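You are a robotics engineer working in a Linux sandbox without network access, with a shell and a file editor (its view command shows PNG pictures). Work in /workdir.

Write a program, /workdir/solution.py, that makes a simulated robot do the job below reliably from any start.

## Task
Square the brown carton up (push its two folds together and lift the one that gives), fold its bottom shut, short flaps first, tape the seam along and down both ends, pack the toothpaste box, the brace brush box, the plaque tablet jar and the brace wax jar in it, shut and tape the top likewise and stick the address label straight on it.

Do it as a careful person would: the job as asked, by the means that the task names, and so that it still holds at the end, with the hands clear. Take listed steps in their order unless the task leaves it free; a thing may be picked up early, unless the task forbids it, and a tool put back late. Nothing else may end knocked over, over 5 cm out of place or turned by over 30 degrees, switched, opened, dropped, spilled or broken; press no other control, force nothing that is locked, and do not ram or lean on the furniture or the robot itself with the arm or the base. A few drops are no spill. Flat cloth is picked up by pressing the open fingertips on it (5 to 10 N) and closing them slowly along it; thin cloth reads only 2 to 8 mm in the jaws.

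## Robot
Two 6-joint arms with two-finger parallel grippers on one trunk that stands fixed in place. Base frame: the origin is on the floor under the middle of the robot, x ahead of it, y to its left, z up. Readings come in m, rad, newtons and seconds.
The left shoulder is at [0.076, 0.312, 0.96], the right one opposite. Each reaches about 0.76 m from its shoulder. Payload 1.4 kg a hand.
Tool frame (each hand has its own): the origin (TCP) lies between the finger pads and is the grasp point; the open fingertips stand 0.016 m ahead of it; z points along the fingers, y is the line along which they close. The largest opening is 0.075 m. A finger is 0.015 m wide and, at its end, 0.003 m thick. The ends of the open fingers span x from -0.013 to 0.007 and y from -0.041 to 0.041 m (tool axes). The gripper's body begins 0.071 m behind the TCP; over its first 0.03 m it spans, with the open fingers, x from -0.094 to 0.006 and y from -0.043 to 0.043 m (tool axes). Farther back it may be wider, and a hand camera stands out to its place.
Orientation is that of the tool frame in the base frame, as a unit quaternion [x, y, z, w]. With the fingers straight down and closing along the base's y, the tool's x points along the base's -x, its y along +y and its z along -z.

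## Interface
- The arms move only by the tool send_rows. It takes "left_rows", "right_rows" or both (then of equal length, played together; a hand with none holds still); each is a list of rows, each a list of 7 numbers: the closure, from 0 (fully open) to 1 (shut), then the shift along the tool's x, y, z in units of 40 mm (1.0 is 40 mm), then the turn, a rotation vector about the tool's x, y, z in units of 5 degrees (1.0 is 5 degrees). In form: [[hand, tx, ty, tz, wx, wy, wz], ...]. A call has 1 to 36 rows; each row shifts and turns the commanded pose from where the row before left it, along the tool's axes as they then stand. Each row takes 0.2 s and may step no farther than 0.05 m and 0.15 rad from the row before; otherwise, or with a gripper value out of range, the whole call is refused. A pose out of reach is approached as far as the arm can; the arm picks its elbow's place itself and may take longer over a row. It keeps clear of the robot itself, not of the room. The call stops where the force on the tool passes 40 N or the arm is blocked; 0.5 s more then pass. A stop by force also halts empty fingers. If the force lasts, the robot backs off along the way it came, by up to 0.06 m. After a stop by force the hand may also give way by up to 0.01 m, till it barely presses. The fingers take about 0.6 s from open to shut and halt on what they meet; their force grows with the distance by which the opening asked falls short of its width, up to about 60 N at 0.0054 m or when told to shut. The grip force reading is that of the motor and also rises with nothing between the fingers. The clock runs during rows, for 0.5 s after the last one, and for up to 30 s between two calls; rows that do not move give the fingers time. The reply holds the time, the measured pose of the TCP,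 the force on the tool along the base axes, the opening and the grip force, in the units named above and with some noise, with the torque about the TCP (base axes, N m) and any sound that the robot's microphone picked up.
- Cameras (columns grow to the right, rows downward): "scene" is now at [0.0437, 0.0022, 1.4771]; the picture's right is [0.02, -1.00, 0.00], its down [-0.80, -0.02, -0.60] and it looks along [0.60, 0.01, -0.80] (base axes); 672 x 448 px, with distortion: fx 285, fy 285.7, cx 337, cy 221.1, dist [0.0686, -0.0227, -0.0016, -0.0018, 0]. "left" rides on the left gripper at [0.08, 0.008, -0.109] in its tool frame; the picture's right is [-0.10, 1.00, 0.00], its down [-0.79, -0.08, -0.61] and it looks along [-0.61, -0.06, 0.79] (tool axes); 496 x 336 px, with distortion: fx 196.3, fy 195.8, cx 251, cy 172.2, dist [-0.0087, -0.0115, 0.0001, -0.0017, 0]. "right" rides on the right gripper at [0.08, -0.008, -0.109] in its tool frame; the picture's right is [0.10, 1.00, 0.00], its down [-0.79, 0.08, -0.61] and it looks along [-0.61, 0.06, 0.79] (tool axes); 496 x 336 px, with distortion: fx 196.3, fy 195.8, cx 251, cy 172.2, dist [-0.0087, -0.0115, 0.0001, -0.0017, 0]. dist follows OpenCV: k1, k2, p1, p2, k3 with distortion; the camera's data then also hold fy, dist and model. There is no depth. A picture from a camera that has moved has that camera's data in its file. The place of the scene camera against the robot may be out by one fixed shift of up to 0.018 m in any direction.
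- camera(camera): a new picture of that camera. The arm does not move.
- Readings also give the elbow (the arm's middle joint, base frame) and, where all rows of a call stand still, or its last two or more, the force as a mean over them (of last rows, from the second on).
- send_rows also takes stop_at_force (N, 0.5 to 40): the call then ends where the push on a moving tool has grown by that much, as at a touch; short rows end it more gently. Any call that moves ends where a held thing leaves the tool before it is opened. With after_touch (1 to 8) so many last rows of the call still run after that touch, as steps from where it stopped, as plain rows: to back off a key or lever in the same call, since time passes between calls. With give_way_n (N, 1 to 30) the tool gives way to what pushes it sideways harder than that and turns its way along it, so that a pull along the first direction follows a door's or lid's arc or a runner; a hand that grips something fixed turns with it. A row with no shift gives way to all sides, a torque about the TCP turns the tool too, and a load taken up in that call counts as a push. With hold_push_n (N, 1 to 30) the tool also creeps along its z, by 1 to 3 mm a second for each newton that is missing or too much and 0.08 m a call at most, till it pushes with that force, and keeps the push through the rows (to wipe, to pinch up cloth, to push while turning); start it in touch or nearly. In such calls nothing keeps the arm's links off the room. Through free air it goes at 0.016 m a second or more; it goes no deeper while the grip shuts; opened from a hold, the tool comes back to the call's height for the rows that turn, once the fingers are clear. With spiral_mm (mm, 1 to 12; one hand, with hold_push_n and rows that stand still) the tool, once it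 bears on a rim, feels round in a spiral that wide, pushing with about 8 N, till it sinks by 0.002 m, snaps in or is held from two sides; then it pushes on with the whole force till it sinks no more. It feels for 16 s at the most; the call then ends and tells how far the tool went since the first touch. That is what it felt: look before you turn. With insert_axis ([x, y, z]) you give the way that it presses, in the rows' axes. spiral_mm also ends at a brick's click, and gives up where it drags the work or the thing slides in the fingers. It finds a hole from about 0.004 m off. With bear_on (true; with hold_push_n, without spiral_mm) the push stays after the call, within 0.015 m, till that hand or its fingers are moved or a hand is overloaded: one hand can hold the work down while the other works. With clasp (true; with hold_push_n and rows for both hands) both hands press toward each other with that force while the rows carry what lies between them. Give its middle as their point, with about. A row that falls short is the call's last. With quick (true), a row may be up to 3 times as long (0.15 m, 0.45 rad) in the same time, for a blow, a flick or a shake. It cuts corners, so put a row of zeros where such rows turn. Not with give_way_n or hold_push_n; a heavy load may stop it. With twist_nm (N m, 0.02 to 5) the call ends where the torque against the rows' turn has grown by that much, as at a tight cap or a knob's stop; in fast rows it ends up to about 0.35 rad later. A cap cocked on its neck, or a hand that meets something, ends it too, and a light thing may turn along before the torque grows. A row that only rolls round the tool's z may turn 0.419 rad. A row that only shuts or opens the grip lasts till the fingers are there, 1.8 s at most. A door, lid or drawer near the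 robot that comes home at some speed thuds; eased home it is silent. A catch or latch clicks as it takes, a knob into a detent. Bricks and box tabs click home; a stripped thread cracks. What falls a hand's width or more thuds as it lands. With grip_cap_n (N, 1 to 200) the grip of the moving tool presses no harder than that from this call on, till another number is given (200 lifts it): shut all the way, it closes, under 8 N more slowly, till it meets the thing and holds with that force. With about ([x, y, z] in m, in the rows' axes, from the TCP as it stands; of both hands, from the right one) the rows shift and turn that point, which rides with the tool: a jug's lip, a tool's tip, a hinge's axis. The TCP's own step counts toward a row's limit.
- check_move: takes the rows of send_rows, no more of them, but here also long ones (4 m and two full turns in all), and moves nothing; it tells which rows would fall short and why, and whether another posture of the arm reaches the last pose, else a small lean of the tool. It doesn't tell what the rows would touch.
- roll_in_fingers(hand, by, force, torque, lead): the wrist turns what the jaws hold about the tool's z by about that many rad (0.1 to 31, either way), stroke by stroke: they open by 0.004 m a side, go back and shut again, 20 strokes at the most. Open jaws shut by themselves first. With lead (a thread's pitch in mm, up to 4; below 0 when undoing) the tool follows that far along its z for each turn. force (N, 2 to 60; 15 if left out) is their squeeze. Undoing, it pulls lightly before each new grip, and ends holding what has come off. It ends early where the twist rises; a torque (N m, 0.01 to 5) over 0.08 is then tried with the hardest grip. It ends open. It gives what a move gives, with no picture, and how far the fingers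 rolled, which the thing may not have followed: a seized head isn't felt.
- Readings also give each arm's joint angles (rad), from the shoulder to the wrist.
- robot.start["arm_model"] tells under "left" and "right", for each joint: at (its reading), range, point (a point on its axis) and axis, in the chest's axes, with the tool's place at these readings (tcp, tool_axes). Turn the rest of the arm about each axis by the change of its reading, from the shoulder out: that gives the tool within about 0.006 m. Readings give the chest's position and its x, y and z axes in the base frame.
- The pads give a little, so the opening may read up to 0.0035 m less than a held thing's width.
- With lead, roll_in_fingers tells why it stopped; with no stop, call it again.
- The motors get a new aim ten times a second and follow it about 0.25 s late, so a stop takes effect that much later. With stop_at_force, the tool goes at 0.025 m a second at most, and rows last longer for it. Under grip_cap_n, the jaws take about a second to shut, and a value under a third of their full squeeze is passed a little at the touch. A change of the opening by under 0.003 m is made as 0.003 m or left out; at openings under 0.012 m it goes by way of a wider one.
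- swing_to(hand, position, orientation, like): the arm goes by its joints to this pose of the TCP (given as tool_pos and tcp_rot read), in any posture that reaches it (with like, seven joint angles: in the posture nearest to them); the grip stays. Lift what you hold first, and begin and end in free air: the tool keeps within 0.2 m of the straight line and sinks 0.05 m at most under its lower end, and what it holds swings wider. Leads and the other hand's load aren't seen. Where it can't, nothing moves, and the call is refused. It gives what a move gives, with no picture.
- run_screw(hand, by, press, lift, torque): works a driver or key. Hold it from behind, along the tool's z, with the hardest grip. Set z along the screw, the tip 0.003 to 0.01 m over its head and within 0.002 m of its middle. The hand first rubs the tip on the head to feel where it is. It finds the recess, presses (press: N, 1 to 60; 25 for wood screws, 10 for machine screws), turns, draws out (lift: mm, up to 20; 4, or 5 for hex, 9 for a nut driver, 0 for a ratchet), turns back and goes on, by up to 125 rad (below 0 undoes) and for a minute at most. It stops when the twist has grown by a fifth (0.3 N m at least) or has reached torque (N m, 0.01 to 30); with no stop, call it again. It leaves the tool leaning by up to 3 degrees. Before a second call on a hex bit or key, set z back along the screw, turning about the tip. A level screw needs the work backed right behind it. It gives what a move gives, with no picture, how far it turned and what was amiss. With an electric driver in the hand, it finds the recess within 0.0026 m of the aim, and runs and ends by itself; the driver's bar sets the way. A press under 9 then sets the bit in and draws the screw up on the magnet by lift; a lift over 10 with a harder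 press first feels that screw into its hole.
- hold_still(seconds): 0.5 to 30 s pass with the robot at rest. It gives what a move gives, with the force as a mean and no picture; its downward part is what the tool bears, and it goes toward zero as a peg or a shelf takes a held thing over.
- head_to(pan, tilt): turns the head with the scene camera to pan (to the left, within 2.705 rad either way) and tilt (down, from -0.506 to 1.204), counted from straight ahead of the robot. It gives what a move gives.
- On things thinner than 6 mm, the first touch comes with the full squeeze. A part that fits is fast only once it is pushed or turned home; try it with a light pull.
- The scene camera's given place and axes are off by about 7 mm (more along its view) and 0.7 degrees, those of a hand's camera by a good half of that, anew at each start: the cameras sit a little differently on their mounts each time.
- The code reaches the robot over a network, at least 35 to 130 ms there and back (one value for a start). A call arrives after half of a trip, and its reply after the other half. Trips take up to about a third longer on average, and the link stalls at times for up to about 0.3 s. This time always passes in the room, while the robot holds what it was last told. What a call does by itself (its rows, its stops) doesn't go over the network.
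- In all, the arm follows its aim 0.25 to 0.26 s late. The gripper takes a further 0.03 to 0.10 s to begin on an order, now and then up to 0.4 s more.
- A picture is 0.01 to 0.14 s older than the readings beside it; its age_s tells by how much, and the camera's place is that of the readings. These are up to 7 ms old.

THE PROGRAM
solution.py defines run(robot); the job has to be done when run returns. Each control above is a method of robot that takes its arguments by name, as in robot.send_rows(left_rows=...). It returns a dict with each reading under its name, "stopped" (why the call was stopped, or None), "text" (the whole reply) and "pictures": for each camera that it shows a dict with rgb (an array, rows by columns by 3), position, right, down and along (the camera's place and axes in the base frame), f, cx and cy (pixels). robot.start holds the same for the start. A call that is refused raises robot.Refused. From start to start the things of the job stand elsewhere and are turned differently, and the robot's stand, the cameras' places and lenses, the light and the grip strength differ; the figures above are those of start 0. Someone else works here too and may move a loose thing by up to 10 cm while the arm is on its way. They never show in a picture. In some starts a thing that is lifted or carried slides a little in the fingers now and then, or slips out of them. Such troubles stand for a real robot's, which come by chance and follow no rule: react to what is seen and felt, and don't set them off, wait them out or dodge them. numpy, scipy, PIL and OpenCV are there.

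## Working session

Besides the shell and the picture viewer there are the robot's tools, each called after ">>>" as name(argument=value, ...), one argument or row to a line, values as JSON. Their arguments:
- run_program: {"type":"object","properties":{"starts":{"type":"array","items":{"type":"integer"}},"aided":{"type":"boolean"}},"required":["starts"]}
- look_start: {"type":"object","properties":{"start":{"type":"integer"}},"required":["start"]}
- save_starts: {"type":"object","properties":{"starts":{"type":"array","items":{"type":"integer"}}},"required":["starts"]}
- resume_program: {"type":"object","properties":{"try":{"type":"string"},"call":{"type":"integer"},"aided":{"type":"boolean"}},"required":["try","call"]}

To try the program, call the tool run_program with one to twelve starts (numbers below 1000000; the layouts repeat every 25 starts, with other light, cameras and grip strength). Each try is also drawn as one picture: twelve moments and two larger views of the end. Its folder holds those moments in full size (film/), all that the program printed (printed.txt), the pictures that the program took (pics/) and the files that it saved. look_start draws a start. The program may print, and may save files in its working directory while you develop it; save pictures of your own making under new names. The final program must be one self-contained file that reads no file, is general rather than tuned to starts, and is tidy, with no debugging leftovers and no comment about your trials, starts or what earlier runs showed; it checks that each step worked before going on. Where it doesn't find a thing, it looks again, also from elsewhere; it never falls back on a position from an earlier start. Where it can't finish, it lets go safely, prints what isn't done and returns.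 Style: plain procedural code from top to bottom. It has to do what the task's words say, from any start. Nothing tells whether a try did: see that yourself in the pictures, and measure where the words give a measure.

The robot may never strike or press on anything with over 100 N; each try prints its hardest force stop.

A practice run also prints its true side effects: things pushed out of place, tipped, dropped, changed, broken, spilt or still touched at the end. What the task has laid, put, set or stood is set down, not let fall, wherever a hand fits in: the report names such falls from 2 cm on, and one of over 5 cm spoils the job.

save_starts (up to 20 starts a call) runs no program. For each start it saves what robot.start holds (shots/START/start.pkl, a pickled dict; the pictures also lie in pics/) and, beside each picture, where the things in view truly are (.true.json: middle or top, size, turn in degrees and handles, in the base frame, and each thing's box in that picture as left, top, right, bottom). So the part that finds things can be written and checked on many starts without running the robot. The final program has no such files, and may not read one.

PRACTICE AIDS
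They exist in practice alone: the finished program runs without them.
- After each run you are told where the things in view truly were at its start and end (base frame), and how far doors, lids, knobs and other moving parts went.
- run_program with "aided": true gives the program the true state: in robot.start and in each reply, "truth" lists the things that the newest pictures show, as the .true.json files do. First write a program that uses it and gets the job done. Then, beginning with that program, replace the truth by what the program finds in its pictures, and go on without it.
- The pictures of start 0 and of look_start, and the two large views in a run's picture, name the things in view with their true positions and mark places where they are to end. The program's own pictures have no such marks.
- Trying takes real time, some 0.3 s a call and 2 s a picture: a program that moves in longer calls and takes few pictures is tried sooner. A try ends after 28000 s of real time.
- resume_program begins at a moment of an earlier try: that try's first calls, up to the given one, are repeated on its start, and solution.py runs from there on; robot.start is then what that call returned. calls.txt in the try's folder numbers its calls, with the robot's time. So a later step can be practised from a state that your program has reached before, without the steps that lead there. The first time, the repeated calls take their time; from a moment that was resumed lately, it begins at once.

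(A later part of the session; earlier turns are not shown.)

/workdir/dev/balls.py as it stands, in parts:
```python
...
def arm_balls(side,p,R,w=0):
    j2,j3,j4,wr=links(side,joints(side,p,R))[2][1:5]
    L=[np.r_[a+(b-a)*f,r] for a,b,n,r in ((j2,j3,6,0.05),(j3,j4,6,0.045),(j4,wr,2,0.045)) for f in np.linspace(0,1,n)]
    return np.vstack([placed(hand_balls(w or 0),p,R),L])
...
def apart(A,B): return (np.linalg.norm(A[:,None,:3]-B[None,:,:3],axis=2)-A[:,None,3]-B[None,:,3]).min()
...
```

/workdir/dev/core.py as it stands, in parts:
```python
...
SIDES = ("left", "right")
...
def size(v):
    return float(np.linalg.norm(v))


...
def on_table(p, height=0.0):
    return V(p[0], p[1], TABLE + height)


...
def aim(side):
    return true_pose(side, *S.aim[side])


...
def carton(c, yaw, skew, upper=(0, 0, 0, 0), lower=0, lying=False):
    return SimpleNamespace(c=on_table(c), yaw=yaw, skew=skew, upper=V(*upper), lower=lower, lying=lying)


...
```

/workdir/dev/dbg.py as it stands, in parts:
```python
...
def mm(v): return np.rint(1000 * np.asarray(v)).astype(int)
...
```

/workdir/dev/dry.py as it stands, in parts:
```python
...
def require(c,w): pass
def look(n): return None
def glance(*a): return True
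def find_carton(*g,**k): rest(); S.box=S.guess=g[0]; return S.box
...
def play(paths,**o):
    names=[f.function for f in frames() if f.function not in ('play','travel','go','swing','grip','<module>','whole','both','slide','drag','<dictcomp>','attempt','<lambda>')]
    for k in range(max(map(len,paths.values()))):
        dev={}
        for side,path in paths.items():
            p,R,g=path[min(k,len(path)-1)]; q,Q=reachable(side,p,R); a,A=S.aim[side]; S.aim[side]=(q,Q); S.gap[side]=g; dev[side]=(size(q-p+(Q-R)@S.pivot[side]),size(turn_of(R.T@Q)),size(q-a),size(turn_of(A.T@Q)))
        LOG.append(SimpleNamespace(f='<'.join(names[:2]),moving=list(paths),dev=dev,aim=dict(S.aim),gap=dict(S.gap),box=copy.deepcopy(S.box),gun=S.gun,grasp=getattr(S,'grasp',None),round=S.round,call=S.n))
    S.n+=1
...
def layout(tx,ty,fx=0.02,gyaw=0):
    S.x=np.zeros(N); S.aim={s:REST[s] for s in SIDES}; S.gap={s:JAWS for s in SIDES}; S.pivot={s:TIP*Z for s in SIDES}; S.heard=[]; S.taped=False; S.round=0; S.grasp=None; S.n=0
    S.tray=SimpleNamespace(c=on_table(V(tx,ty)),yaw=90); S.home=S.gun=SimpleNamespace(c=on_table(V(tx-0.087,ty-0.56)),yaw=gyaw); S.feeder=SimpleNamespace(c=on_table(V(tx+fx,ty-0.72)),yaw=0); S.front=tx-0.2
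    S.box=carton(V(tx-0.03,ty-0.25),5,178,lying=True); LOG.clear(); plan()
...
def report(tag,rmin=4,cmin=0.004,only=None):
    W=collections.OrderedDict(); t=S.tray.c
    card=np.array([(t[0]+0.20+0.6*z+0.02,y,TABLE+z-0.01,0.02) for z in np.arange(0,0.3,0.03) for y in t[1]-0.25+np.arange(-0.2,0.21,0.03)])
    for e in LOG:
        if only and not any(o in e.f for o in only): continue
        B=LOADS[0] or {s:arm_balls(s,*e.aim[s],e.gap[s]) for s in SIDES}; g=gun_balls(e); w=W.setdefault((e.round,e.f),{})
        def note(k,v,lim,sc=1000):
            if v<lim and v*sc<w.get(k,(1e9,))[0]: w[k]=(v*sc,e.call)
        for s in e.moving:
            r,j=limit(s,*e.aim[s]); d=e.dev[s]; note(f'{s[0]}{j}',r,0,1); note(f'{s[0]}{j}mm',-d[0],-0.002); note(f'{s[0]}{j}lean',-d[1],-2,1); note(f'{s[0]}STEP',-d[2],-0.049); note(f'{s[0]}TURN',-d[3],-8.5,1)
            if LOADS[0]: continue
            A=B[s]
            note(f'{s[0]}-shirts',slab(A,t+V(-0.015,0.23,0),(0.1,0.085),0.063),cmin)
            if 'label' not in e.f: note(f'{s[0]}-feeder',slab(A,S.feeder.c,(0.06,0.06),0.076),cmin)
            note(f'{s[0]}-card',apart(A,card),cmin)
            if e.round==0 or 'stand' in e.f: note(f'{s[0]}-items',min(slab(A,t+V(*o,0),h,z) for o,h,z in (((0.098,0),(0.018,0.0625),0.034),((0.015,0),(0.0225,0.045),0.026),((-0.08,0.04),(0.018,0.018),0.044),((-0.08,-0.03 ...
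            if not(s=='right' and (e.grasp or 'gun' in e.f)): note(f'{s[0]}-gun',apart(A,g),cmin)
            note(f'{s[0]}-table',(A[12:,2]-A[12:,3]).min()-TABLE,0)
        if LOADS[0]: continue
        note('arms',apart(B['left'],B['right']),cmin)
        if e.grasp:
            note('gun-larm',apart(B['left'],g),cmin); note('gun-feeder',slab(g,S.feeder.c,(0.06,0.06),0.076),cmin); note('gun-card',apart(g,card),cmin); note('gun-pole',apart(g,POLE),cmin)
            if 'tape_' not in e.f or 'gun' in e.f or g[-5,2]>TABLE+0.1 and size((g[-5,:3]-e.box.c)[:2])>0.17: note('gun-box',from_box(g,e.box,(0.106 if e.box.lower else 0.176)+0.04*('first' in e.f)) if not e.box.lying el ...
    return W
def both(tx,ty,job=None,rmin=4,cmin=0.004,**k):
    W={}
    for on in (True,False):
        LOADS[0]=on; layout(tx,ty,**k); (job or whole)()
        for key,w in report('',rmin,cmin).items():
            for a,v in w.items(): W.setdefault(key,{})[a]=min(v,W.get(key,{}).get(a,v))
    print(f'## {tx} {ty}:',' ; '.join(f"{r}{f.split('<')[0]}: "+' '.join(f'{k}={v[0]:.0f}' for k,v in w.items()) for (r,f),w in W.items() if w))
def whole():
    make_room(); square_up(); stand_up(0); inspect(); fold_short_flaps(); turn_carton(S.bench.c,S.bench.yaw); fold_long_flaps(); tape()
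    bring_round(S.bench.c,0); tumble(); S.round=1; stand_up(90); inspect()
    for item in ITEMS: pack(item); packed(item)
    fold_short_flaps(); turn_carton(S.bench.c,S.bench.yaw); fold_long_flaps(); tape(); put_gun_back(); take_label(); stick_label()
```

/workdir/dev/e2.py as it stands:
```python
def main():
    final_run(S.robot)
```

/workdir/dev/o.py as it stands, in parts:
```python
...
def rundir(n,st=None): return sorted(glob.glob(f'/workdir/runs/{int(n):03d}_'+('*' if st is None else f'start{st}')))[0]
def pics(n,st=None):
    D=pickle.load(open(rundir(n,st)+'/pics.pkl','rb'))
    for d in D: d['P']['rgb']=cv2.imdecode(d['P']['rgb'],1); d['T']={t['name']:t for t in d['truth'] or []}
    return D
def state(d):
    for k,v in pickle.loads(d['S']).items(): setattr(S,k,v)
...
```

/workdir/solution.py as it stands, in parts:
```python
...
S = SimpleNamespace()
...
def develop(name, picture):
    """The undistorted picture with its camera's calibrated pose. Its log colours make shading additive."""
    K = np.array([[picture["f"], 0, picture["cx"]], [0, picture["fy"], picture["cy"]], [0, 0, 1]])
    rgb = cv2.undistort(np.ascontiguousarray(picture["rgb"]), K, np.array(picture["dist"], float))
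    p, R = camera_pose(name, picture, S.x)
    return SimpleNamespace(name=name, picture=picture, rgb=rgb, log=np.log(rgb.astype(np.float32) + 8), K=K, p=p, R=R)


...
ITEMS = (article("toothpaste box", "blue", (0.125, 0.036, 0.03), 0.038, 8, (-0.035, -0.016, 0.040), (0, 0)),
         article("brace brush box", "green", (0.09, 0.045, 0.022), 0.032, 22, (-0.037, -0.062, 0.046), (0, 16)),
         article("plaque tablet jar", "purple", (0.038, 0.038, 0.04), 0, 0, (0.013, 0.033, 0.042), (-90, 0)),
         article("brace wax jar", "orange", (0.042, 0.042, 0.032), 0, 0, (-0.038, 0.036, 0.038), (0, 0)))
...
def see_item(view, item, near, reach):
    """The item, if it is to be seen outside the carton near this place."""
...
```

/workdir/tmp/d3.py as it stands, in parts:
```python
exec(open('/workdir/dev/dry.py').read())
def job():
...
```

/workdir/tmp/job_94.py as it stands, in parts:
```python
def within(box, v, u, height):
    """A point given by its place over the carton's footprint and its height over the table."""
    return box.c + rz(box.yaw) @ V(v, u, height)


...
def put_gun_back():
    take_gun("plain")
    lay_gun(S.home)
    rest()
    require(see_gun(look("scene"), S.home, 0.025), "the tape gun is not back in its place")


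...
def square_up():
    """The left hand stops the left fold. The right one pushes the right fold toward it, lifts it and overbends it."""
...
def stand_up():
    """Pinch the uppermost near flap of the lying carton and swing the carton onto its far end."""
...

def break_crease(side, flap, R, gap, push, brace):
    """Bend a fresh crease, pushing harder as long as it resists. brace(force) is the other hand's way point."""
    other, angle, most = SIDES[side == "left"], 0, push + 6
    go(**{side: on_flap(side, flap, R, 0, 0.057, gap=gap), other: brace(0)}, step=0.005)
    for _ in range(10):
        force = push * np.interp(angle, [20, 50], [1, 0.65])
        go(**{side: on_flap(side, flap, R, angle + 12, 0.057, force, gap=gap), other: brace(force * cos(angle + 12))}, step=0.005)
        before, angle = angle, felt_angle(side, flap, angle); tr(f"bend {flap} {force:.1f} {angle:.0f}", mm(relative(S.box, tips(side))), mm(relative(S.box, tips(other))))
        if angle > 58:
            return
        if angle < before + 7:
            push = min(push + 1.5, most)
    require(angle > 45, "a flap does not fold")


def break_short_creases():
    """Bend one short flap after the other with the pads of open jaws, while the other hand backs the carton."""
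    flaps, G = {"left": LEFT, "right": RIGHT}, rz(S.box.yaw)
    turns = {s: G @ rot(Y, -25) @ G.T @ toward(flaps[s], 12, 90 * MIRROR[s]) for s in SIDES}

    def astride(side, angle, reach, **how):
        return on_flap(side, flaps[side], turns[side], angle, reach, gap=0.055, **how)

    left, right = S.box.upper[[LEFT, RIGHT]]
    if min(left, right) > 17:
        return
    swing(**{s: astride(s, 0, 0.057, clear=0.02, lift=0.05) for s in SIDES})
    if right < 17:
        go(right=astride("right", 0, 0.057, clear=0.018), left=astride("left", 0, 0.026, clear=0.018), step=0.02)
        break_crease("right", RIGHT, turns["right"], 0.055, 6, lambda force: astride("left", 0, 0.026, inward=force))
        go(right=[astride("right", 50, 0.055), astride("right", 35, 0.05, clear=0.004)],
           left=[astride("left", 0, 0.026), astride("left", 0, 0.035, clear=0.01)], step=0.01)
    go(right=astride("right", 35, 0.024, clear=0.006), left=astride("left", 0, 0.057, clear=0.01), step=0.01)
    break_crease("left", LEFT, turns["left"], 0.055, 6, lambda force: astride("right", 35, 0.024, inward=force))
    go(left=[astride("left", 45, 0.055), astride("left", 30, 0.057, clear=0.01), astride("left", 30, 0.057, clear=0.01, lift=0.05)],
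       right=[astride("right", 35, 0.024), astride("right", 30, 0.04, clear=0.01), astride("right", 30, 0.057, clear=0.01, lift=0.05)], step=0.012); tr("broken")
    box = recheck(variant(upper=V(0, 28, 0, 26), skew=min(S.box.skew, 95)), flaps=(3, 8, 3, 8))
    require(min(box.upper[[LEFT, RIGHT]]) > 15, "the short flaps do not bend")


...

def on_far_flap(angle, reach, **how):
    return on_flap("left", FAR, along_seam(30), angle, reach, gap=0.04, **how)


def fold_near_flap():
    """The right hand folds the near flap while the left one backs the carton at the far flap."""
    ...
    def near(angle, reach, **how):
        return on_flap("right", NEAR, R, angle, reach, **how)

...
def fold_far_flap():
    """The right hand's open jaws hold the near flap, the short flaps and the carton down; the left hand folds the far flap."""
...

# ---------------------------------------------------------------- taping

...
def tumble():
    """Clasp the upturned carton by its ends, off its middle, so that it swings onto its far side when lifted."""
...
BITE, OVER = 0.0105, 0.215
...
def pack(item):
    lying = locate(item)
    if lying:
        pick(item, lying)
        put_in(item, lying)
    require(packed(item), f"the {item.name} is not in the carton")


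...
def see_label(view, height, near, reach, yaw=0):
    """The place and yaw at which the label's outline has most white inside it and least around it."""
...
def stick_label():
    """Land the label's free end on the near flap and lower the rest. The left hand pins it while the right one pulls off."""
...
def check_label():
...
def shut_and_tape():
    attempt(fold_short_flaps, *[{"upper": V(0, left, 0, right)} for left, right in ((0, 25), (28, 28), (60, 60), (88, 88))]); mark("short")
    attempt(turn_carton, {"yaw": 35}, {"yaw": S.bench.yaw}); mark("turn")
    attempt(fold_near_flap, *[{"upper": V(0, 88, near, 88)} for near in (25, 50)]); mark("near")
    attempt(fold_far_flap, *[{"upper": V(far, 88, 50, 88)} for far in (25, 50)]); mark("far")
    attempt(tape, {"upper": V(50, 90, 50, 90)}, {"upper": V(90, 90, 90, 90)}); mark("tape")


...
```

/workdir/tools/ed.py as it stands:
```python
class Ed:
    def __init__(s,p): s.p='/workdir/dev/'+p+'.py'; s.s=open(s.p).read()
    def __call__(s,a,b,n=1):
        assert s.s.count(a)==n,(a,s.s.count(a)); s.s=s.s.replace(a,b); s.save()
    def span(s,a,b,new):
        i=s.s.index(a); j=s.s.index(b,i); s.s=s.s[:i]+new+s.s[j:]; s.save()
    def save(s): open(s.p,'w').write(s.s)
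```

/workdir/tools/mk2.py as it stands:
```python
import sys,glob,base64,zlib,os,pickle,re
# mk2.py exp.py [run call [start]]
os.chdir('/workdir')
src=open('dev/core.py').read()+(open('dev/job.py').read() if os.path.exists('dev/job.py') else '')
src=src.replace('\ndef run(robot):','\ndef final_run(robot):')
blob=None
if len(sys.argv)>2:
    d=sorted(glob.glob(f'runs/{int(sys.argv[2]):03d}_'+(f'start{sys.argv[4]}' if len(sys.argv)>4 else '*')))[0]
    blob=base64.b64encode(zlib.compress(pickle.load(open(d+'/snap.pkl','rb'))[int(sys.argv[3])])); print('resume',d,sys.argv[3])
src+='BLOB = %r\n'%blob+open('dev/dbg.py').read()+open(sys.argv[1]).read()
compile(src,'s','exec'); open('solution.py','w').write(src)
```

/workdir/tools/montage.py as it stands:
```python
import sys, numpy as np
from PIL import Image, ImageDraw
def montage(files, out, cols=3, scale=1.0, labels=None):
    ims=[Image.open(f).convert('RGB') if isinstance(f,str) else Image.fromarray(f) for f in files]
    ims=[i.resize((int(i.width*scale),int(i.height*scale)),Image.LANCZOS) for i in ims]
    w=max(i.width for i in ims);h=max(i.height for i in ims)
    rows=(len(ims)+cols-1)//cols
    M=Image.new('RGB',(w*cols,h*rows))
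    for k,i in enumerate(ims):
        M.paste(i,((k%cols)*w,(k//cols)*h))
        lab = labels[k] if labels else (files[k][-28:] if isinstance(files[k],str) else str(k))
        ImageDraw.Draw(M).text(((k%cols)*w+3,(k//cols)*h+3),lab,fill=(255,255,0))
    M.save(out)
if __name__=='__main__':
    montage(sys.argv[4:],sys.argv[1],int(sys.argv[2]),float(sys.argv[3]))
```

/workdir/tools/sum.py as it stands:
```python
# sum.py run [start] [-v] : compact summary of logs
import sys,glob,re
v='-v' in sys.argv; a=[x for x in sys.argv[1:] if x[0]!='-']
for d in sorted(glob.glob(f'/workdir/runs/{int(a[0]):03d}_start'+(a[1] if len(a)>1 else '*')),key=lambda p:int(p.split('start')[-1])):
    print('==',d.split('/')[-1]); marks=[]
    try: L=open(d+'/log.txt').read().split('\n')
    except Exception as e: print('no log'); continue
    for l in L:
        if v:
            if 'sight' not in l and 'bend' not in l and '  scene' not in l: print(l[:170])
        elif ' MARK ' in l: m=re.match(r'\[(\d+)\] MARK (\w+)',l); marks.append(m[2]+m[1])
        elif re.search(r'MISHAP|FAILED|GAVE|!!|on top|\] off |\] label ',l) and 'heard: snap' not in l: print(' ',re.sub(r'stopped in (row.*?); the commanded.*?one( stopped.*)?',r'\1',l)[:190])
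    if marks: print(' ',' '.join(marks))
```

```bash
cd /workdir && sed -n 1404,1414p runs/094_start17/solution.py | cut -c1-160; sed -n 146,156p runs/094_start17/log.txt | cut -c1-150; cat > tmp/t1.py <<'E'
exec(open('/workdir/dev/o.py').read())
D=[d for d in pics(94,17) if 376<d['n']<394]
print([(d['n'],d['name']) for d in D])
ims=[]
for d in D:
    state(d); v=develop(d['name'],d['P'])
    if d['n']>388 or d['name']=='left':
        r=see_item(v,ITEMS[3],S.tray.c-0.1*Y,0.45); print(d['n'],d['name'],r, S.gun.c, S.gun.yaw); ims.append(cv2.resize(v.rgb,(496,336)))
montage(ims,'/workdir/tmp/m.png',3,0.9)
E
python3 tmp/t1.py
```

```text
    rest()
    near = see_item(look("scene"), item, S.tray.c - 0.1 * Y, 0.45)
    if not near:
        swing(left=facing(S.tray.c - 0.08 * X, lean(-20, 15), 0.36), wait=1)
        near = see_item(look("left"), item, S.tray.c - 0.08 * X, 0.3)
    for _ in range(4):
        if near:
            swing(left=facing(near.c + near.sides[2] * Z, eased("left", near.c + 0.1 * Z, lean(approach(item, near), 0)), 0.21), wait=1)
            before, near = near, see_item(look("left"), item, near.c, 0.15)
            if near and size(near.c - before.c) < 0.03:
                return near
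[376] low [-39  36  43] 41 [0 0 1] [1 0 0] FTF=-3 LW=87 |[483 -42 792] -80 90
[380]   area 0.19
[380] MISHAP the brace wax jar is not in the carton pack:1475
[381] then [1 0 0] [0 1 0] FTF=-3 LW=87 |[483 -42 792] -80 90
[384]   scene ['17/58', '-18/20', '-11/28', '-12/28', '-14/28'] 0.59
[385]   scene ['18/58', '13/52', '14/54', '-10/31', '14/55'] 0.62
[387]   sight left 45/0.54/102 [-1 -2  1] [-0.2 -0.2  0.1] [1 2]
[389]   sight right 49/0.56/100 [0 0 0] [-0.  -0.2 -0.1] [0 0]
[390] MARK again [420 -61] yaw 9.4 skew 86.6 [-6  0  3  1] err [ 7 -3  0]  |[483 -42 792] -80 90
[392] MISHAP a move was refused (row 21 steps farther than a row can; nothing moved) pack:1471 locate:1411 swing:300
[393] then [-1  0 -1] [0 0 1]  |[483 -42 792] -80 90
[(380, 'left'), (381, 'scene'), (384, 'scene'), (385, 'scene'), (387, 'left'), (389, 'right'), (391, 'scene'), (393, 'scene')]
380 left namespace(c=array([ 0.716, -0.201,  0.74 ]), yaw=160, sides=array([0.032, 0.042, 0.042]), score=np.float64(0.47317073170731705)) [ 0.278 -0.457  0.74 ] 43.152385761645654
387 left namespace(c=array([ 0.719, -0.157,  0.74 ]), yaw=None, sides=array([0.042, 0.042, 0.032]), score=np.float64(0.5147286821705427)) [ 0.278 -0.457  0.74 ] 43.152385761645654
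389 right namespace(c=array([ 0.714, -0.15 ,  0.74 ]), yaw=30, sides=array([0.032, 0.042, 0.042]), score=np.float64(0.46714060031595583)) [ 0.278 -0.457  0.74 ] 43.152385761645654
391 scene namespace(c=array([ 0.463, -0.304,  0.74 ]), yaw=None, sides=array([0.042, 0.042, 0.032]), score=np.float64(0.4992248062015504)) [ 0.278 -0.457  0.74 ] 43.152385761645654
393 scene namespace(c=array([ 0.463, -0.304,  0.74 ]), yaw=None, sides=array([0.042, 0.042, 0.032]), score=np.float64(0.5147286821705427)) [ 0.278 -0.457  0.74 ] 43.152385761645654
```

```bash
cd /workdir && cat > tmp/t1.py <<'E'
exec(open('/workdir/dev/o.py').read())
for run,st in ((90,9),(90,2),(92,3),(94,14),(94,7),(94,17)):
    L=open(rundir(run,st)+'/log.txt').read()
    n0=int(re.findall(r'\[(\d+)\] MARK stand',L)[1]); m=re.findall(r'\[(\d+)\] MARK filled',L); n1=int(m[0]) if m else 391
    D=[d for d in pics(run,st) if d['name']=='scene' and n0<d['n']<n1]
    for d in (D[0],D[-1]):
        state(d); v=develop(d['name'],d['P']); out=[]
        for it in ITEMS:
            r=see_item(v,it,S.tray.c-0.1*Y,0.45); out.append(r and (mm(r.c-S.tray.c)[:2].tolist(),round(float(r.score),2)))
        print(run,st,d['n'],out)
E
python3 tmp/t1.py
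```

```text
90 9 381 [([97, -6], 0.9), ([14, -7], 1.02), ([-83, 32], 0.93), ([-83, -47], 0.67)]
90 9 475 [None, None, None, ([5, -517], 0.53)]
90 2 365 [([99, -6], 0.83), ([16, -5], 1.01), ([-78, 34], 0.94), ([-80, -46], 0.7)]
90 2 441 [None, None, None, ([-26, -511], 0.55)]
92 3 321 [([96, -5], 0.87), ([14, -7], 1.0), ([-83, 34], 0.93), ([-83, -46], 0.71)]
92 3 397 [None, None, None, ([-25, -463], 0.51)]
94 14 335 [([93, -4], 0.87), ([10, -4], 0.99), ([-85, 34], 0.94), ([-87, -46], 0.73)]
94 14 429 [None, None, None, ([-27, -514], 0.6)]
94 7 339 [([99, -1], 0.9), ([16, -2], 1.01), ([-79, 37], 0.93), ([-79, -44], 0.77)]
94 7 415 [None, None, None, None]
94 17 306 [([97, -3], 0.79), ([15, -3], 0.99), ([-82, 37], 0.93), ([-82, -43], 0.69)]
94 17 385 [None, None, None, ([-2, -494], 0.48)]
```

```bash
cd /workdir && python3 - <<'E'
import sys; sys.path.insert(0,'tools')
from ed import Ed
j=Ed('job')
j('''near = see_item(look("scene"), item, S.tray.c - 0.1 * Y, 0.45)''','''near = see_item(look("scene"), item, S.tray.c - 0.05 * Y, 0.3)''')
j('''near = see_item(look("left"), item, S.tray.c - 0.08 * X, 0.3)''','''near = see_item(look("left"), item, S.tray.c - 0.05 * Y, 0.3)''')
j('''        if free and 0.25 < area < 3.5 and size(middle - near[:2]) < reach:''','''        if free and 0.25 < area < 3.5 and size(middle - near[:2]) < reach and middle[0] < S.tray.c[0] + 0.22:''')
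j("point = within(S.box, 0, 0.04, OVER + 0.015)","point = within(S.box, -0.01, 0.035, OVER + 0.015)")
E
python3 - <<'E'
import re
s=open('/workdir/dev/dry.py').read()
s=s[:s.index('def whole():')]+'''def see_label(v,h,near,r,yaw=0): return SimpleNamespace(c=on_table(near) if near.any() else np.zeros(3),yaw=yaw,score=1)
def rips(): S.r=getattr(S,'r',0)+5; return S.r
def felt_angle(side,flap,near): return near+12
def recheck(*g,**k): find_carton(*g); return S.box
def whole():
    square_up(); stand_up(); shut_and_tape(); tumble(); S.round=1; stand_up()
    for item in ITEMS: pack(item)
    shut_and_tape(); put_gun_back(); stick_label(); check_label()
TRUTH={}
'''
s=s.replace("S.round=0; S.grasp=None; S.n=0","S.round=0; S.grasp=None; S.n=0; S.held=dict.fromkeys(SIDES)").replace("def look(n): return None","def look(n): S.view=None")
s=s.replace("p,R,g=path[min(k,len(path)-1)]; q,Q=reachable(side,p,R);","q,Q,g=path[min(k,len(path)-1)]; p,R=WANT.get(q.tobytes(),(q,Q));")
s+='''WANT={}; _reachable=reachable
def reachable(side,p,R):
    q,Q=_reachable(side,p,R)
    if q is not p: WANT[q.tobytes()]=(p,R)
    return q,Q
'''
s=s.replace("        if LOADS[0]: continue\n        note('arms'","        if LOADS[0]:\n            if len(e.moving)==2 or 'tape' in e.f or 'label' in e.f: note('AIMS',apart(*[arm_balls(s,*e.aim[s],e.gap[s]) for s in SIDES]),0.02)\n            continue\n        note('arms'")
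open('/workdir/dev/dry.py','w').write(s)
E
cat > tmp/t1.py <<'E'
exec(open('/workdir/dev/dry.py').read())
import sys
if len(sys.argv)>1:
    old=open('/workdir/tmp/job_94.py').read(); exec(old[old.index('def break_crease'):old.index('def break_short')]); exec(old[old.index('def on_far_flap'):old.index('# ---------------------------------------------------------------- taping')])
def job():
    for S.round in (0,1):
        S.box=carton(S.bench.c,54,90,upper=(0,88,0,88),lower=90*S.round); fold_near_flap(); fold_far_flap()
for tx,ty in [(.51,.24),(.56,.34),(.41,.24),(.46,.19)]: both(tx,ty,job)
E
python3 tmp/t1.py old | cut -c1-400; python3 tmp/t1.py | cut -c1-400
```

```text
## 0.51 0.24: 0break_crease: AIMS=2 ; 1break_crease: AIMS=0 ; 0fold_far_flap: arms=-1 ; 1fold_far_flap: arms=-1
## 0.56 0.34: 0break_crease: AIMS=3 ; 1break_crease: AIMS=1 ; 0fold_far_flap: arms=-1 ; 1fold_far_flap: arms=-1
## 0.41 0.24: 0break_crease: AIMS=3 ; 1break_crease: AIMS=1 ; 0fold_far_flap: arms=-1 ; 1fold_far_flap: arms=-1
## 0.46 0.19: 0fold_near_flap: lJ3lean=-2 ; 0break_crease: AIMS=0 ; 0fold_far_flap: lJ3lean=-3 arms=-1 ; 1break_crease: AIMS=-2 ; 1fold_far_flap: arms=-1
## 0.51 0.24: 0break_crease: AIMS=15 ; 1break_crease: AIMS=13
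## 0.56 0.34: 0break_crease: AIMS=16 ; 1break_crease: AIMS=14
## 0.41 0.24: 0break_crease: AIMS=16 ; 1break_crease: AIMS=14
## 0.46 0.19: 0fold_near_flap: lJ3lean=-4 ; 0break_crease: AIMS=13 ; 0fold_far_flap: lJ3lean=-4 ; 1break_crease: AIMS=12
```

```bash
cd /workdir && python3 tools/mk2.py dev/e2.py
```

```text
(no output)
```

>>> run_program(
  starts=[7,17,5,6],
)

```text
start 7: the program ran to its end; ended at 1267 s after 507 calls; force stops 0; side effects: none; picture: runs/095_start7/film.png
truly, at the start (base frame, m): brown carton middle [0.526, 0.094, 0.742], turned -76.0 degrees; toothpaste box middle [0.658, 0.34, 0.759], turned -90.0 degrees; brown carton inside top [0.483, 0.083, 0.813], turned -76.0 degrees; brace brush box middle [0.575, 0.34, 0.755], turned -90.0 degrees; plaque tablet jar middle [0.48, 0.38, 0.764], turned -90.0 degrees; brace wax jar middle [0.48, 0.302, 0.76], turned -90.0 degrees; address label middle [0.427, -0.38, 0.815], turned -88.0 degrees; brown carton back bottom flap middle [0.475, -0.063, 0.751], turned to 0.0 degrees (shut 90.0, open 0.0); brown carton front bottom flap middle [0.442, 0.073, 0.742], turned to 0.0 degrees (shut 90.0, open 0.0); brown carton left bottom flap middle [0.439, 0.104, 0.748], turned to 0.0 degrees (shut 90.0, open 0.0); folded teal t-shirt middle [0.544, 0.582, 0.792], turned -90.0 degrees; folded teal t-shirt middle [0.545, 0.583, 0.771], turned -89.0 degrees; folded teal t-shirt middle [0.549, 0.576, 0.75], turned -91.0 degrees; brown carton back wall middle [0.559, -0.042, 0.751], turned to 178.0 degrees (shut 90.0, open 0.0); brown carton left wall middle [0.519, 0.123, 0.748], turned to 2.0 degrees (shut 90.0, open 0.0); red tape gun middle [0.545, -0.209, 0.769], turned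 3.0 degrees
truly, at the end (base frame, m): brown carton middle [0.507, 0.079, 0.792], turned -37.0 degrees; address label middle [0.449, -0.003, 0.845], turned 53.0 degrees; label feeder middle [0.459, -0.379, 0.777], turned -88.0 degrees; folded teal t-shirt middle [0.544, 0.582, 0.792], turned -90.0 degrees; folded teal t-shirt middle [0.545, 0.583, 0.771], turned -89.0 degrees; folded teal t-shirt middle [0.549, 0.576, 0.75], turned -91.0 degrees; white goods tray middle [0.56, 0.34, 0.745], turned -90.0 degrees; brown carton left wall middle [0.385, 0.081, 0.792], turned to 87.2 degrees (shut 90.0, open 0.0)
truly, parts that move: brown carton back bottom flap turns from 90 (shut) to 0 (open) degrees: 0 at the start, -18.5 to 90.4 on the way, 90 at the end; brown carton front bottom flap turns from 90 (shut) to 0 (open) degrees: 0 at the start, -0.5 to 90.4 on the way, 90.1 at the end; brown carton left bottom flap turns from 90 (shut) to 0 (open) degrees: 0 at the start, 0 to 164.4 on the way, 89.8 at the end; brown carton back wall turns from 90 (shut) to 0 (open) degrees: 178 at the start, 45 to 178 on the way, 92.8 at the end; brown carton left wall turns from 90 (shut) to 0 (open) degrees: 2 at the start, 2 to 135 on the way, 87.2 at the end; brown carton left top flap turns from 90 (shut) to 0 (open) degrees: 0 at the start, 0 to 164.7 on the way, 90.8 at the end; brown carton front top flap turns from 90 (shut) to 0 (open) degrees: 0 at the start, -16.5 to 90.4 on the way, 90.3 at the end; brown carton back top flap turns from 90 (shut) to 0 (open) degrees: 0 at the start, -0.6 to 90.4 on the way, 90.3 at the end
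The carton is packed, taped and labelled.

start 17: the program ran to its end; ended at 1226 s after 505 calls; force stops 0; side effects: none; picture: runs/095_start17/film.png
truly, at the start (base frame, m): brown carton middle [0.441, -0.041, 0.742], turned -80.0 degrees; toothpaste box middle [0.558, 0.19, 0.759], turned -90.0 degrees; brown carton inside top [0.397, -0.048, 0.813], turned -80.0 degrees; brace brush box middle [0.475, 0.19, 0.755], turned -90.0 degrees; plaque tablet jar middle [0.38, 0.23, 0.764], turned -90.0 degrees; brace wax jar middle [0.38, 0.152, 0.76], turned -90.0 degrees; address label middle [0.396, -0.533, 0.815], turned -81.0 degrees; folded teal t-shirt middle [0.444, 0.432, 0.792], turned -90.0 degrees; brown carton left bottom flap middle [0.354, -0.025, 0.748], turned to 0.0 degrees (shut 90.0, open 0.0); brown carton front bottom flap middle [0.356, -0.055, 0.742], turned to 0.0 degrees (shut 90.0, open 0.0); folded teal t-shirt middle [0.445, 0.433, 0.771], turned -89.0 degrees; brown carton back bottom flap middle [0.379, -0.193, 0.751], turned to 0.0 degrees (shut 90.0, open 0.0); folded teal t-shirt middle [0.449, 0.426, 0.75], turned -91.0 degrees; brown carton left wall middle [0.436, -0.011, 0.748], turned to 2.0 degrees (shut 90.0, open 0.0); brown carton back wall middle [0.464, -0.179, 0.751], turned to 178.0 degrees (shut 90.0, open 0.0); brown carton left top flap middle [0.517, 0.003, 0.748], turned to 0.0 degrees (shut 90.0, open 0.0)
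truly, at the end (base frame, m): brown carton middle [0.504, 0.003, 0.792], turned -36.0 degrees; address label middle [0.447, -0.077, 0.845], turned 54.0 degrees; folded teal t-shirt middle [0.444, 0.432, 0.792], turned -90.0 degrees; label feeder middle [0.428, -0.528, 0.777], turned -81.0 degrees; folded teal t-shirt middle [0.445, 0.433, 0.771], turned -89.0 degrees; folded teal t-shirt middle [0.449, 0.426, 0.75], turned -91.0 degrees; red tape gun middle [0.475, -0.367, 0.769], turned -2.0 degrees; brown carton back wall middle [0.425, -0.116, 0.792], turned to 92.8 degrees (shut 90.0, open 0.0); white goods tray middle [0.46, 0.19, 0.745], turned -90.0 degrees; brown carton back top flap middle [0.446, -0.088, 0.843], turned to 90.3 degrees (shut 90.0, open 0.0)
truly, parts that move: brown carton left bottom flap turns from 90 (shut) to 0 (open) degrees: 0 at the start, 0 to 164.2 on the way, 89.8 at the end; brown carton front bottom flap turns from 90 (shut) to 0 (open) degrees: 0 at the start, -1.5 to 90.4 on the way, 90.1 at the end; brown carton back bottom flap turns from 90 (shut) to 0 (open) degrees: 0 at the start, -16.8 to 90.3 on the way, 90 at the end; brown carton left wall turns from 90 (shut) to 0 (open) degrees: 2 at the start, 2 to 135 on the way, 87.2 at the end; brown carton back wall turns from 90 (shut) to 0 (open) degrees: 178 at the start, 45 to 178 on the way, 92.8 at the end; brown carton left top flap turns from 90 (shut) to 0 (open) degrees: 0 at the start, -0.2 to 164.6 on the way, 90.7 at the end; brown carton front top flap turns from 90 (shut) to 0 (open) degrees: 0 at the start, -18.8 to 90.4 on the way, 90.3 at the end; brown carton back top flap turns from 90 (shut) to 0 (open) degrees: 0 at the start, -0.5 to 90.4 on the way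, 90.3 at the end
The carton is packed, taped and labelled.

start 5: the program ran to its end; ended at 642 s after 277 calls; force stops 0; side effects: none; picture: runs/095_start5/film.png
truly, at the start (base frame, m): brown carton middle [0.494, 0.009, 0.742], turned -80.0 degrees; toothpaste box middle [0.613, 0.25, 0.759], turned -91.0 degrees; brown carton inside top [0.45, 0.001, 0.813], turned -80.0 degrees; brace brush box middle [0.53, 0.252, 0.755], turned -91.0 degrees; plaque tablet jar middle [0.436, 0.294, 0.764], turned -91.0 degrees; brace wax jar middle [0.434, 0.216, 0.76], turned -91.0 degrees; address label middle [0.503, -0.472, 0.815], turned -94.0 degrees; brown carton back bottom flap middle [0.434, -0.144, 0.751], turned to 0.0 degrees (shut 90.0, open 0.0); brown carton front bottom flap middle [0.409, -0.007, 0.742], turned to 0.0 degrees (shut 90.0, open 0.0); brown carton left bottom flap middle [0.407, 0.024, 0.748], turned to 0.0 degrees (shut 90.0, open 0.0); folded teal t-shirt middle [0.494, 0.482, 0.792], turned -90.0 degrees; brown carton back wall middle [0.519, -0.128, 0.751], turned to 178.0 degrees (shut 90.0, open 0.0); folded teal t-shirt middle [0.495, 0.483, 0.771], turned -89.0 degrees; folded teal t-shirt middle [0.499, 0.476, 0.75], turned -91.0 degrees; brown carton left wall middle [0.488, 0.039, 0.748], turned to 2.0 degrees (shut 90.0, open 0.0); red tape gun middle [0.502, -0.303, 0.769], turned -2.0 degrees
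truly, at the end (base frame, m): brown carton middle [0.424, -0.044, 0.861], turned -35.0 degrees; toothpaste box middle [0.613, 0.25, 0.759], turned -91.0 degrees; brown carton inside top [0.465, 0.014, 0.906], turned -35.0 degrees; brace brush box middle [0.53, 0.252, 0.755], turned -91.0 degrees; plaque tablet jar middle [0.436, 0.294, 0.764], turned -91.0 degrees; brace wax jar middle [0.434, 0.216, 0.76], turned -91.0 degrees; address label middle [0.503, -0.472, 0.815], turned -94.0 degrees; folded teal t-shirt middle [0.494, 0.482, 0.792], turned -90.0 degrees; folded teal t-shirt middle [0.495, 0.483, 0.771], turned -89.0 degrees; folded teal t-shirt middle [0.499, 0.476, 0.75], turned -91.0 degrees; label feeder middle [0.535, -0.474, 0.777], turned -94.0 degrees; white goods tray middle [0.515, 0.253, 0.745], turned -91.0 degrees; brown carton left wall middle [0.385, 0.072, 0.861], turned to 87.2 degrees (shut 90.0, open 0.0); brown carton left bottom flap middle [0.413, 0.049, 0.907], turned to 91.5 degrees (shut 90.0, open 0.0)
truly, parts that move: brown carton back bottom flap turns from 90 (shut) to 0 (open) degrees: 0 at the start, -19 to 90.4 on the way, 90.4 at the end; brown carton front bottom flap turns from 90 (shut) to 0 (open) degrees: 0 at the start, -3.1 to 90.5 on the way, 90.3 at the end; brown carton left bottom flap turns from 90 (shut) to 0 (open) degrees: 0 at the start, 0 to 163.7 on the way, 91.5 at the end; brown carton back wall turns from 90 (shut) to 0 (open) degrees: 178 at the start, 45 to 178 on the way, 92.8 at the end; brown carton left wall turns from 90 (shut) to 0 (open) degrees: 2 at the start, 2 to 135 on the way, 87.2 at the end; brown carton left top flap turns from 90 (shut) to 0 (open) degrees: 0 at the start, 0 to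 0.2 on the way, 0.2 at the end; brown carton front top flap turns from 90 (shut) to 0 (open) degrees: 0 at the start, -5.5 to 1.5 on the way, 0.5 at the end; brown carton back top flap turns from 90 (shut) to 0 (open) degrees: 0 at the start, 0 to 5.6 on the way, 0.4 at the end
Stopped because the tape gun is not to be seen. Not done: shutting and taping its bottom, packing it, shutting and taping its top, labelling it.

start 6: the program ran to its end; ended at 1741 s after 659 calls; force stops 0; side effects: none; picture: runs/095_start6/film.png
truly, at the start (base frame, m): toothpaste box middle [0.558, 0.29, 0.759], turned -90.0 degrees; brown carton inside top [0.378, 0.054, 0.813], turned -82.0 degrees; brace brush box middle [0.475, 0.29, 0.755], turned -90.0 degrees; plaque tablet jar middle [0.38, 0.33, 0.764], turned -90.0 degrees; brace wax jar middle [0.38, 0.252, 0.76], turned -90.0 degrees; address label middle [0.509, -0.435, 0.815], turned -87.0 degrees; white goods tray middle [0.46, 0.29, 0.745], turned -90.0 degrees; brown carton left bottom flap middle [0.336, 0.079, 0.748], turned to 0.0 degrees (shut 90.0, open 0.0); brown carton left wall middle [0.417, 0.091, 0.748], turned to 2.0 degrees (shut 90.0, open 0.0); brown carton front bottom flap middle [0.336, 0.048, 0.742], turned to 0.0 degrees (shut 90.0, open 0.0); label feeder middle [0.541, -0.434, 0.777], turned -87.0 degrees; red tape gun middle [0.473, -0.28, 0.769], turned 4.0 degrees; brown carton left top flap middle [0.499, 0.103, 0.748], turned to 0.0 degrees (shut 90.0, open 0.0); brown carton front top flap middle [0.507, 0.074, 0.742], turned to 0.0 degrees (shut 90.0, open 0.0); folded teal t-shirt middle [0.444, 0.532, 0.792], turned -90.0 degrees; folded teal t-shirt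 middle [0.445, 0.533, 0.771], turned -89.0 degrees
truly, at the end (base frame, m): brown carton middle [0.31, 0.053, 0.793], turned -18.0 degrees; toothpaste box middle [0.3, -0.026, 0.759], turned 74.0 degrees; brace brush box middle [0.34, -0.046, 0.759], turned 73.0 degrees; address label middle [0.509, -0.435, 0.815], turned -87.0 degrees; folded teal t-shirt middle [0.444, 0.532, 0.792], turned -90.0 degrees; red tape gun middle [0.381, -0.358, 0.769], turned 65.0 degrees; folded teal t-shirt middle [0.445, 0.533, 0.771], turned -89.0 degrees; folded teal t-shirt middle [0.449, 0.526, 0.75], turned -91.0 degrees; white goods tray middle [0.46, 0.29, 0.745], turned -90.0 degrees; label feeder middle [0.541, -0.434, 0.777], turned -87.0 degrees; brown carton back top flap middle [0.274, -0.083, 0.879], turned to 5.7 degrees (shut 90.0, open 0.0); brown carton back wall middle [0.273, -0.086, 0.792], turned to 92.7 degrees (shut 90.0, open 0.0)
truly, parts that move: brown carton left bottom flap turns from 90 (shut) to 0 (open) degrees: 0 at the start, 0 to 164.1 on the way, 89.8 at the end; brown carton left wall turns from 90 (shut) to 0 (open) degrees: 2 at the start, 2 to 135 on the way, 87.3 at the end; brown carton front bottom flap turns from 90 (shut) to 0 (open) degrees: 0 at the start, -1.5 to 90.4 on the way, 89.6 at the end; brown carton left top flap turns from 90 (shut) to 0 (open) degrees: 0 at the start, 0 to 164.4 on the way, 91.5 at the end; brown carton front top flap turns from 90 (shut) to 0 (open) degrees: 0 at the start, -15.3 to 90.3 on the way, 47.2 at the end; brown carton right bottom flap turns from 90 (shut) to 0 (open) degrees: -0 at the start, -0 to 165.3 on the way, 89.7 at the end; brown carton back bottom flap turns from 90 (shut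) to 0 (open) degrees: 0 at the start, -20.8 to 90.4 on the way, 90.1 at the end; brown carton back wall turns from 90 (shut) to 0 (open) degrees: 178 at the start, 45 to 178 on the way, 92.7 at the end
Stopped because a move was cut short (out of reach). Not done: shutting and taping its top, labelling it.
```

```bash
cd /workdir && python3 tools/sum.py 95
```

```text
== 095_start5
  [107] MISHAP the short flaps do not bend fold_short_flaps:1098 break_short_creases:1087
  [238] off [ -4 141 -47] rrrrrrrrrrrrrrrrrs
  [242] !! row 7 (right hand): the held thing left the tool heard: thud / row 7 (right hand): the held thing left the tool
  [242] MISHAP a move was cut short (row 7 (right hand): the held thing left the tool) tape:1297 lay_gun:822 swing:312
  [255] MISHAP the tape gun is not to be seen tape:1290 take_gun:803
  [266] MISHAP the tape gun is not to be seen tape:1290 take_gun:803
  [277] MISHAP the tape gun is not to be seen tape:1290 take_gun:803
  [277] GAVE UP the tape gun is not to be seen
  cal19 square63 stand79 again114 broken136 short148 turn164 near181 far198 again251 again262 again273
== 095_start6
  [207] off [ -3 145 -48] rrrrrrrrrrrrrrrrrs
  [255] !! row 5 (left hand): the held thing left the tool
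  [420] MISHAP a flap does not fold fold_far_flap:1178 break_crease:1062
  [445] MISHAP a flap does not fold fold_far_flap:1178 break_crease:1062
  [448] !! row 3 (right hand): the held thing left the tool
  [470] !! row 8 (right hand): the held thing left the tool
  [522] MISHAP the tape does not stick tape:1293
  [584] MISHAP the tape does not stick tape:1293
  [614] !!  left hand out of reach, approached as far as the arm can: row 16 (row 16: the arm would meet the robot's body; short by 0.003 m and 0.017 rad)
  [615] !!  left hand out of reach, approached as far as the arm can: row 1 (row 1: the arm would meet the robot's body; short by 0.01 m and 0.017 rad)
  [616] !!  left hand out of reach, approached as far as the arm can: row 1 (row 1: the arm would meet the robot's body; short by 0.014 m and 0.017 rad)
  [617] !!  left hand out of reach, approached as far as the arm can: row 1 (row 1: the arm would meet the robot's body; short by 0.018 m and 0.035 rad)
  [617] MISHAP a move was cut short (out of reach) tape:1291 shut_long_flaps:1230
  [647] !!  left hand out of reach, approached as far as the arm can: row 17 (row 17: the arm would meet the robot's body; short by 0.005 m and 0.017 rad)
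  [648] !!  left hand out of reach, approached as far as the arm can: row 1 (row 1: the arm would meet the robot's body; short by 0.016 m and 0.052 rad)
  [648] MISHAP a move was cut short (out of reach) tape:1291 shut_long_flaps:1230
  [659] GAVE UP a move was cut short (out of reach)
  cal19 square62 stand78 broken104 short116 turn132 near150 far167 tape217 tumble251 stand268 toothpaste283 brace299 plaque315 brace331 filled338 broken361 short373 turn389 near406 again431 again457 far478 again540 again602 again635
== 095_start7
  [210] off [ -4 142 -51] rrrrrrrrrrrrrrrrs
  [454] off [ -1 141 -50] rrrrrrrrrrrrrrrsrs
  [506]   on top (array([-27,   1,   0]), np.float64(0.0))
  cal19 square64 stand80 broken106 short118 turn134 near151 far168 tape220 tumble254 stand270 toothpaste285 brace301 plaque317 brace333 filled340 broken363 short375 turn391 near407 far424 tape464 gun477
== 095_start17
  [195] off [  3 143 -45] rrrrrrrrrrrrrrrrs
  [428] off [  5 139 -48] rrrrrrrrrrrrrs
  [453] MISHAP the tape gun is not back in its place put_gun_back:834
  [504]   on top (array([-26,   0,   0]), np.float64(0.0))
  cal19 square52 stand68 broken93 short105 turn121 near137 far154 tape205 tumble228 stand244 toothpaste259 brace275 plaque291 brace307 filled314 broken337 short349 turn365 near381 far399 tape438 again460 gun475
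```

```bash
cd /workdir; awk -F'[][]' '$2>=388 && $2<=480' runs/095_start6/log.txt | grep -v "sight\|  scene" | cut -c1-170 | head -70
```

```text
[389] MARK turn [462  19] yaw 52.8 skew 87.0 [-3 91  2 90] err  
[393] bend 2 8.0 15 [-59   3 159] [ 46   2 131]
[394] bend 2 8.0 23 [-59   4 140] [ 47   2 131]
[395] bend 2 7.7 28 [-65   6 121] [ 51   1 131]
[396] bend 2 8.6 49 [-69   8 108] [ 51   1 131]
[397] bend 2 6.3 107 [-54   5 102] [ 68  -2 129]
[398] near down
[406] MARK near [473  49] yaw 53.2 skew 87.3 [-2 90 50 89] err  
[409] cradle [-70   7  87]
[411] bend 0 8.0 31 [ 21   0 165] [-68   8  88]
[412] bend 0 7.0 37 [ 22  -3 154] [-70   6  86]
[413] bend 0 7.6 39 [ 22  -4 149] [-70   6  87]
[414] bend 0 8.5 41 [ 23  -4 146] [-70   7  87]
[415] bend 0 9.5 41 [ 23  -4 145] [-70   7  87]
[416] bend 0 10.5 44 [ 23  -4 143] [-69   7  87]
[417] bend 0 10.1 44 [ 24  -4 141] [-69   7  87]
[418] bend 0 10.2 44 [ 24  -4 141] [-69   7  87]
[419] bend 0 10.1 44 [ 24  -4 141] [-69   7  87]
[420] bend 0 10.1 44 [ 24  -4 141] [-69   7  87]
[420] MISHAP a flap does not fold fold_far_flap:1178 break_crease:1062
[420] then
[431] MARK again [435  21] yaw 65.3 skew 87.4 [ 0 90 50 89] err  
[434] cradle [-68  11  87]
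[436] bend 0 8.0 29 [ 24   1 165] [-65  11  88]
[437] bend 0 7.2 34 [ 23  -2 156] [-67  11  87]
[438] bend 0 7.9 37 [ 23  -3 151] [-67  10  87]
[439] bend 0 8.8 38 [ 25  -4 148] [-67  11  87]
[440] bend 0 9.9 38 [ 25  -4 147] [-65  12  88]
[441] bend 0 11.1 39 [ 26  -3 145] [-64  11  88]
[442] bend 0 10.9 39 [ 26  -3 145] [-64  12  88]
[443] bend 0 10.9 39 [ 26  -3 144] [-64  11  88]
[444] bend 0 10.9 39 [ 26  -3 144] [-64  12  88]
[445] bend 0 10.9 39 [ 26  -3 144] [-65  11  88]
[445] MISHAP a flap does not fold fold_far_flap:1178 break_crease:1062
[445] then
[448] !! stopped in row 3 (right hand): the held thing left the tool; the commanded pose is now the measured one stopped in row 3 (right hand): the held thing left the to
[457] MARK again [408 -13] yaw 74.9 skew 87.9 [ 0 88 50 89] err  
[460] cradle [-64  12  89]
[462] bend 0 8.0 26 [ 26   0 166] [-63  13  90]
[463] bend 0 7.4 32 [ 25  -3 156] [-65  13  89]
[464] bend 0 8.2 34 [ 25  -4 152] [-65  13  89]
[465] bend 0 9.2 38 [ 25  -4 148] [-63  13  90]
[466] bend 0 9.9 47 [ 20  -4 142] [-62  13  90]
[467] bend 0 8.6 56 [ 19  -4 134] [-61  11  90]
[468] bend 0 8.1 68 [ 15  -3 127] [-61  11  90]
[469] far down 85
[470] !! stopped in row 8 (right hand): the held thing left the tool; the commanded pose is now the measured one stopped in row 8 (right hand): the held thing left the to
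[478] MARK far [407 -26] yaw 73.5 skew 88.5 [45 89 60 89] err  
```

```bash
cd /workdir && cat > tmp/t1.py <<'E'
exec(open('/workdir/dev/o.py').read())
D=[d for d in pics(95,6) if 396<d['n']<482]
print([(d['n'],d['name'][0]) for d in D])
D=[d for d in D if d['name']!='scene']
montage([d['P']['rgb'] for d in D],'/workdir/tmp/m.png',4,0.8,[f"{d['n']} {d['name']}" for d in D])
E
python3 tmp/t1.py
```

```text
[(401, 's'), (403, 'l'), (405, 'r'), (425, 's'), (426, 's'), (428, 'l'), (430, 'r'), (451, 's'), (452, 's'), (454, 'l'), (456, 'r'), (473, 's'), (475, 'l'), (477, 'r'), (480, 'r')]
```

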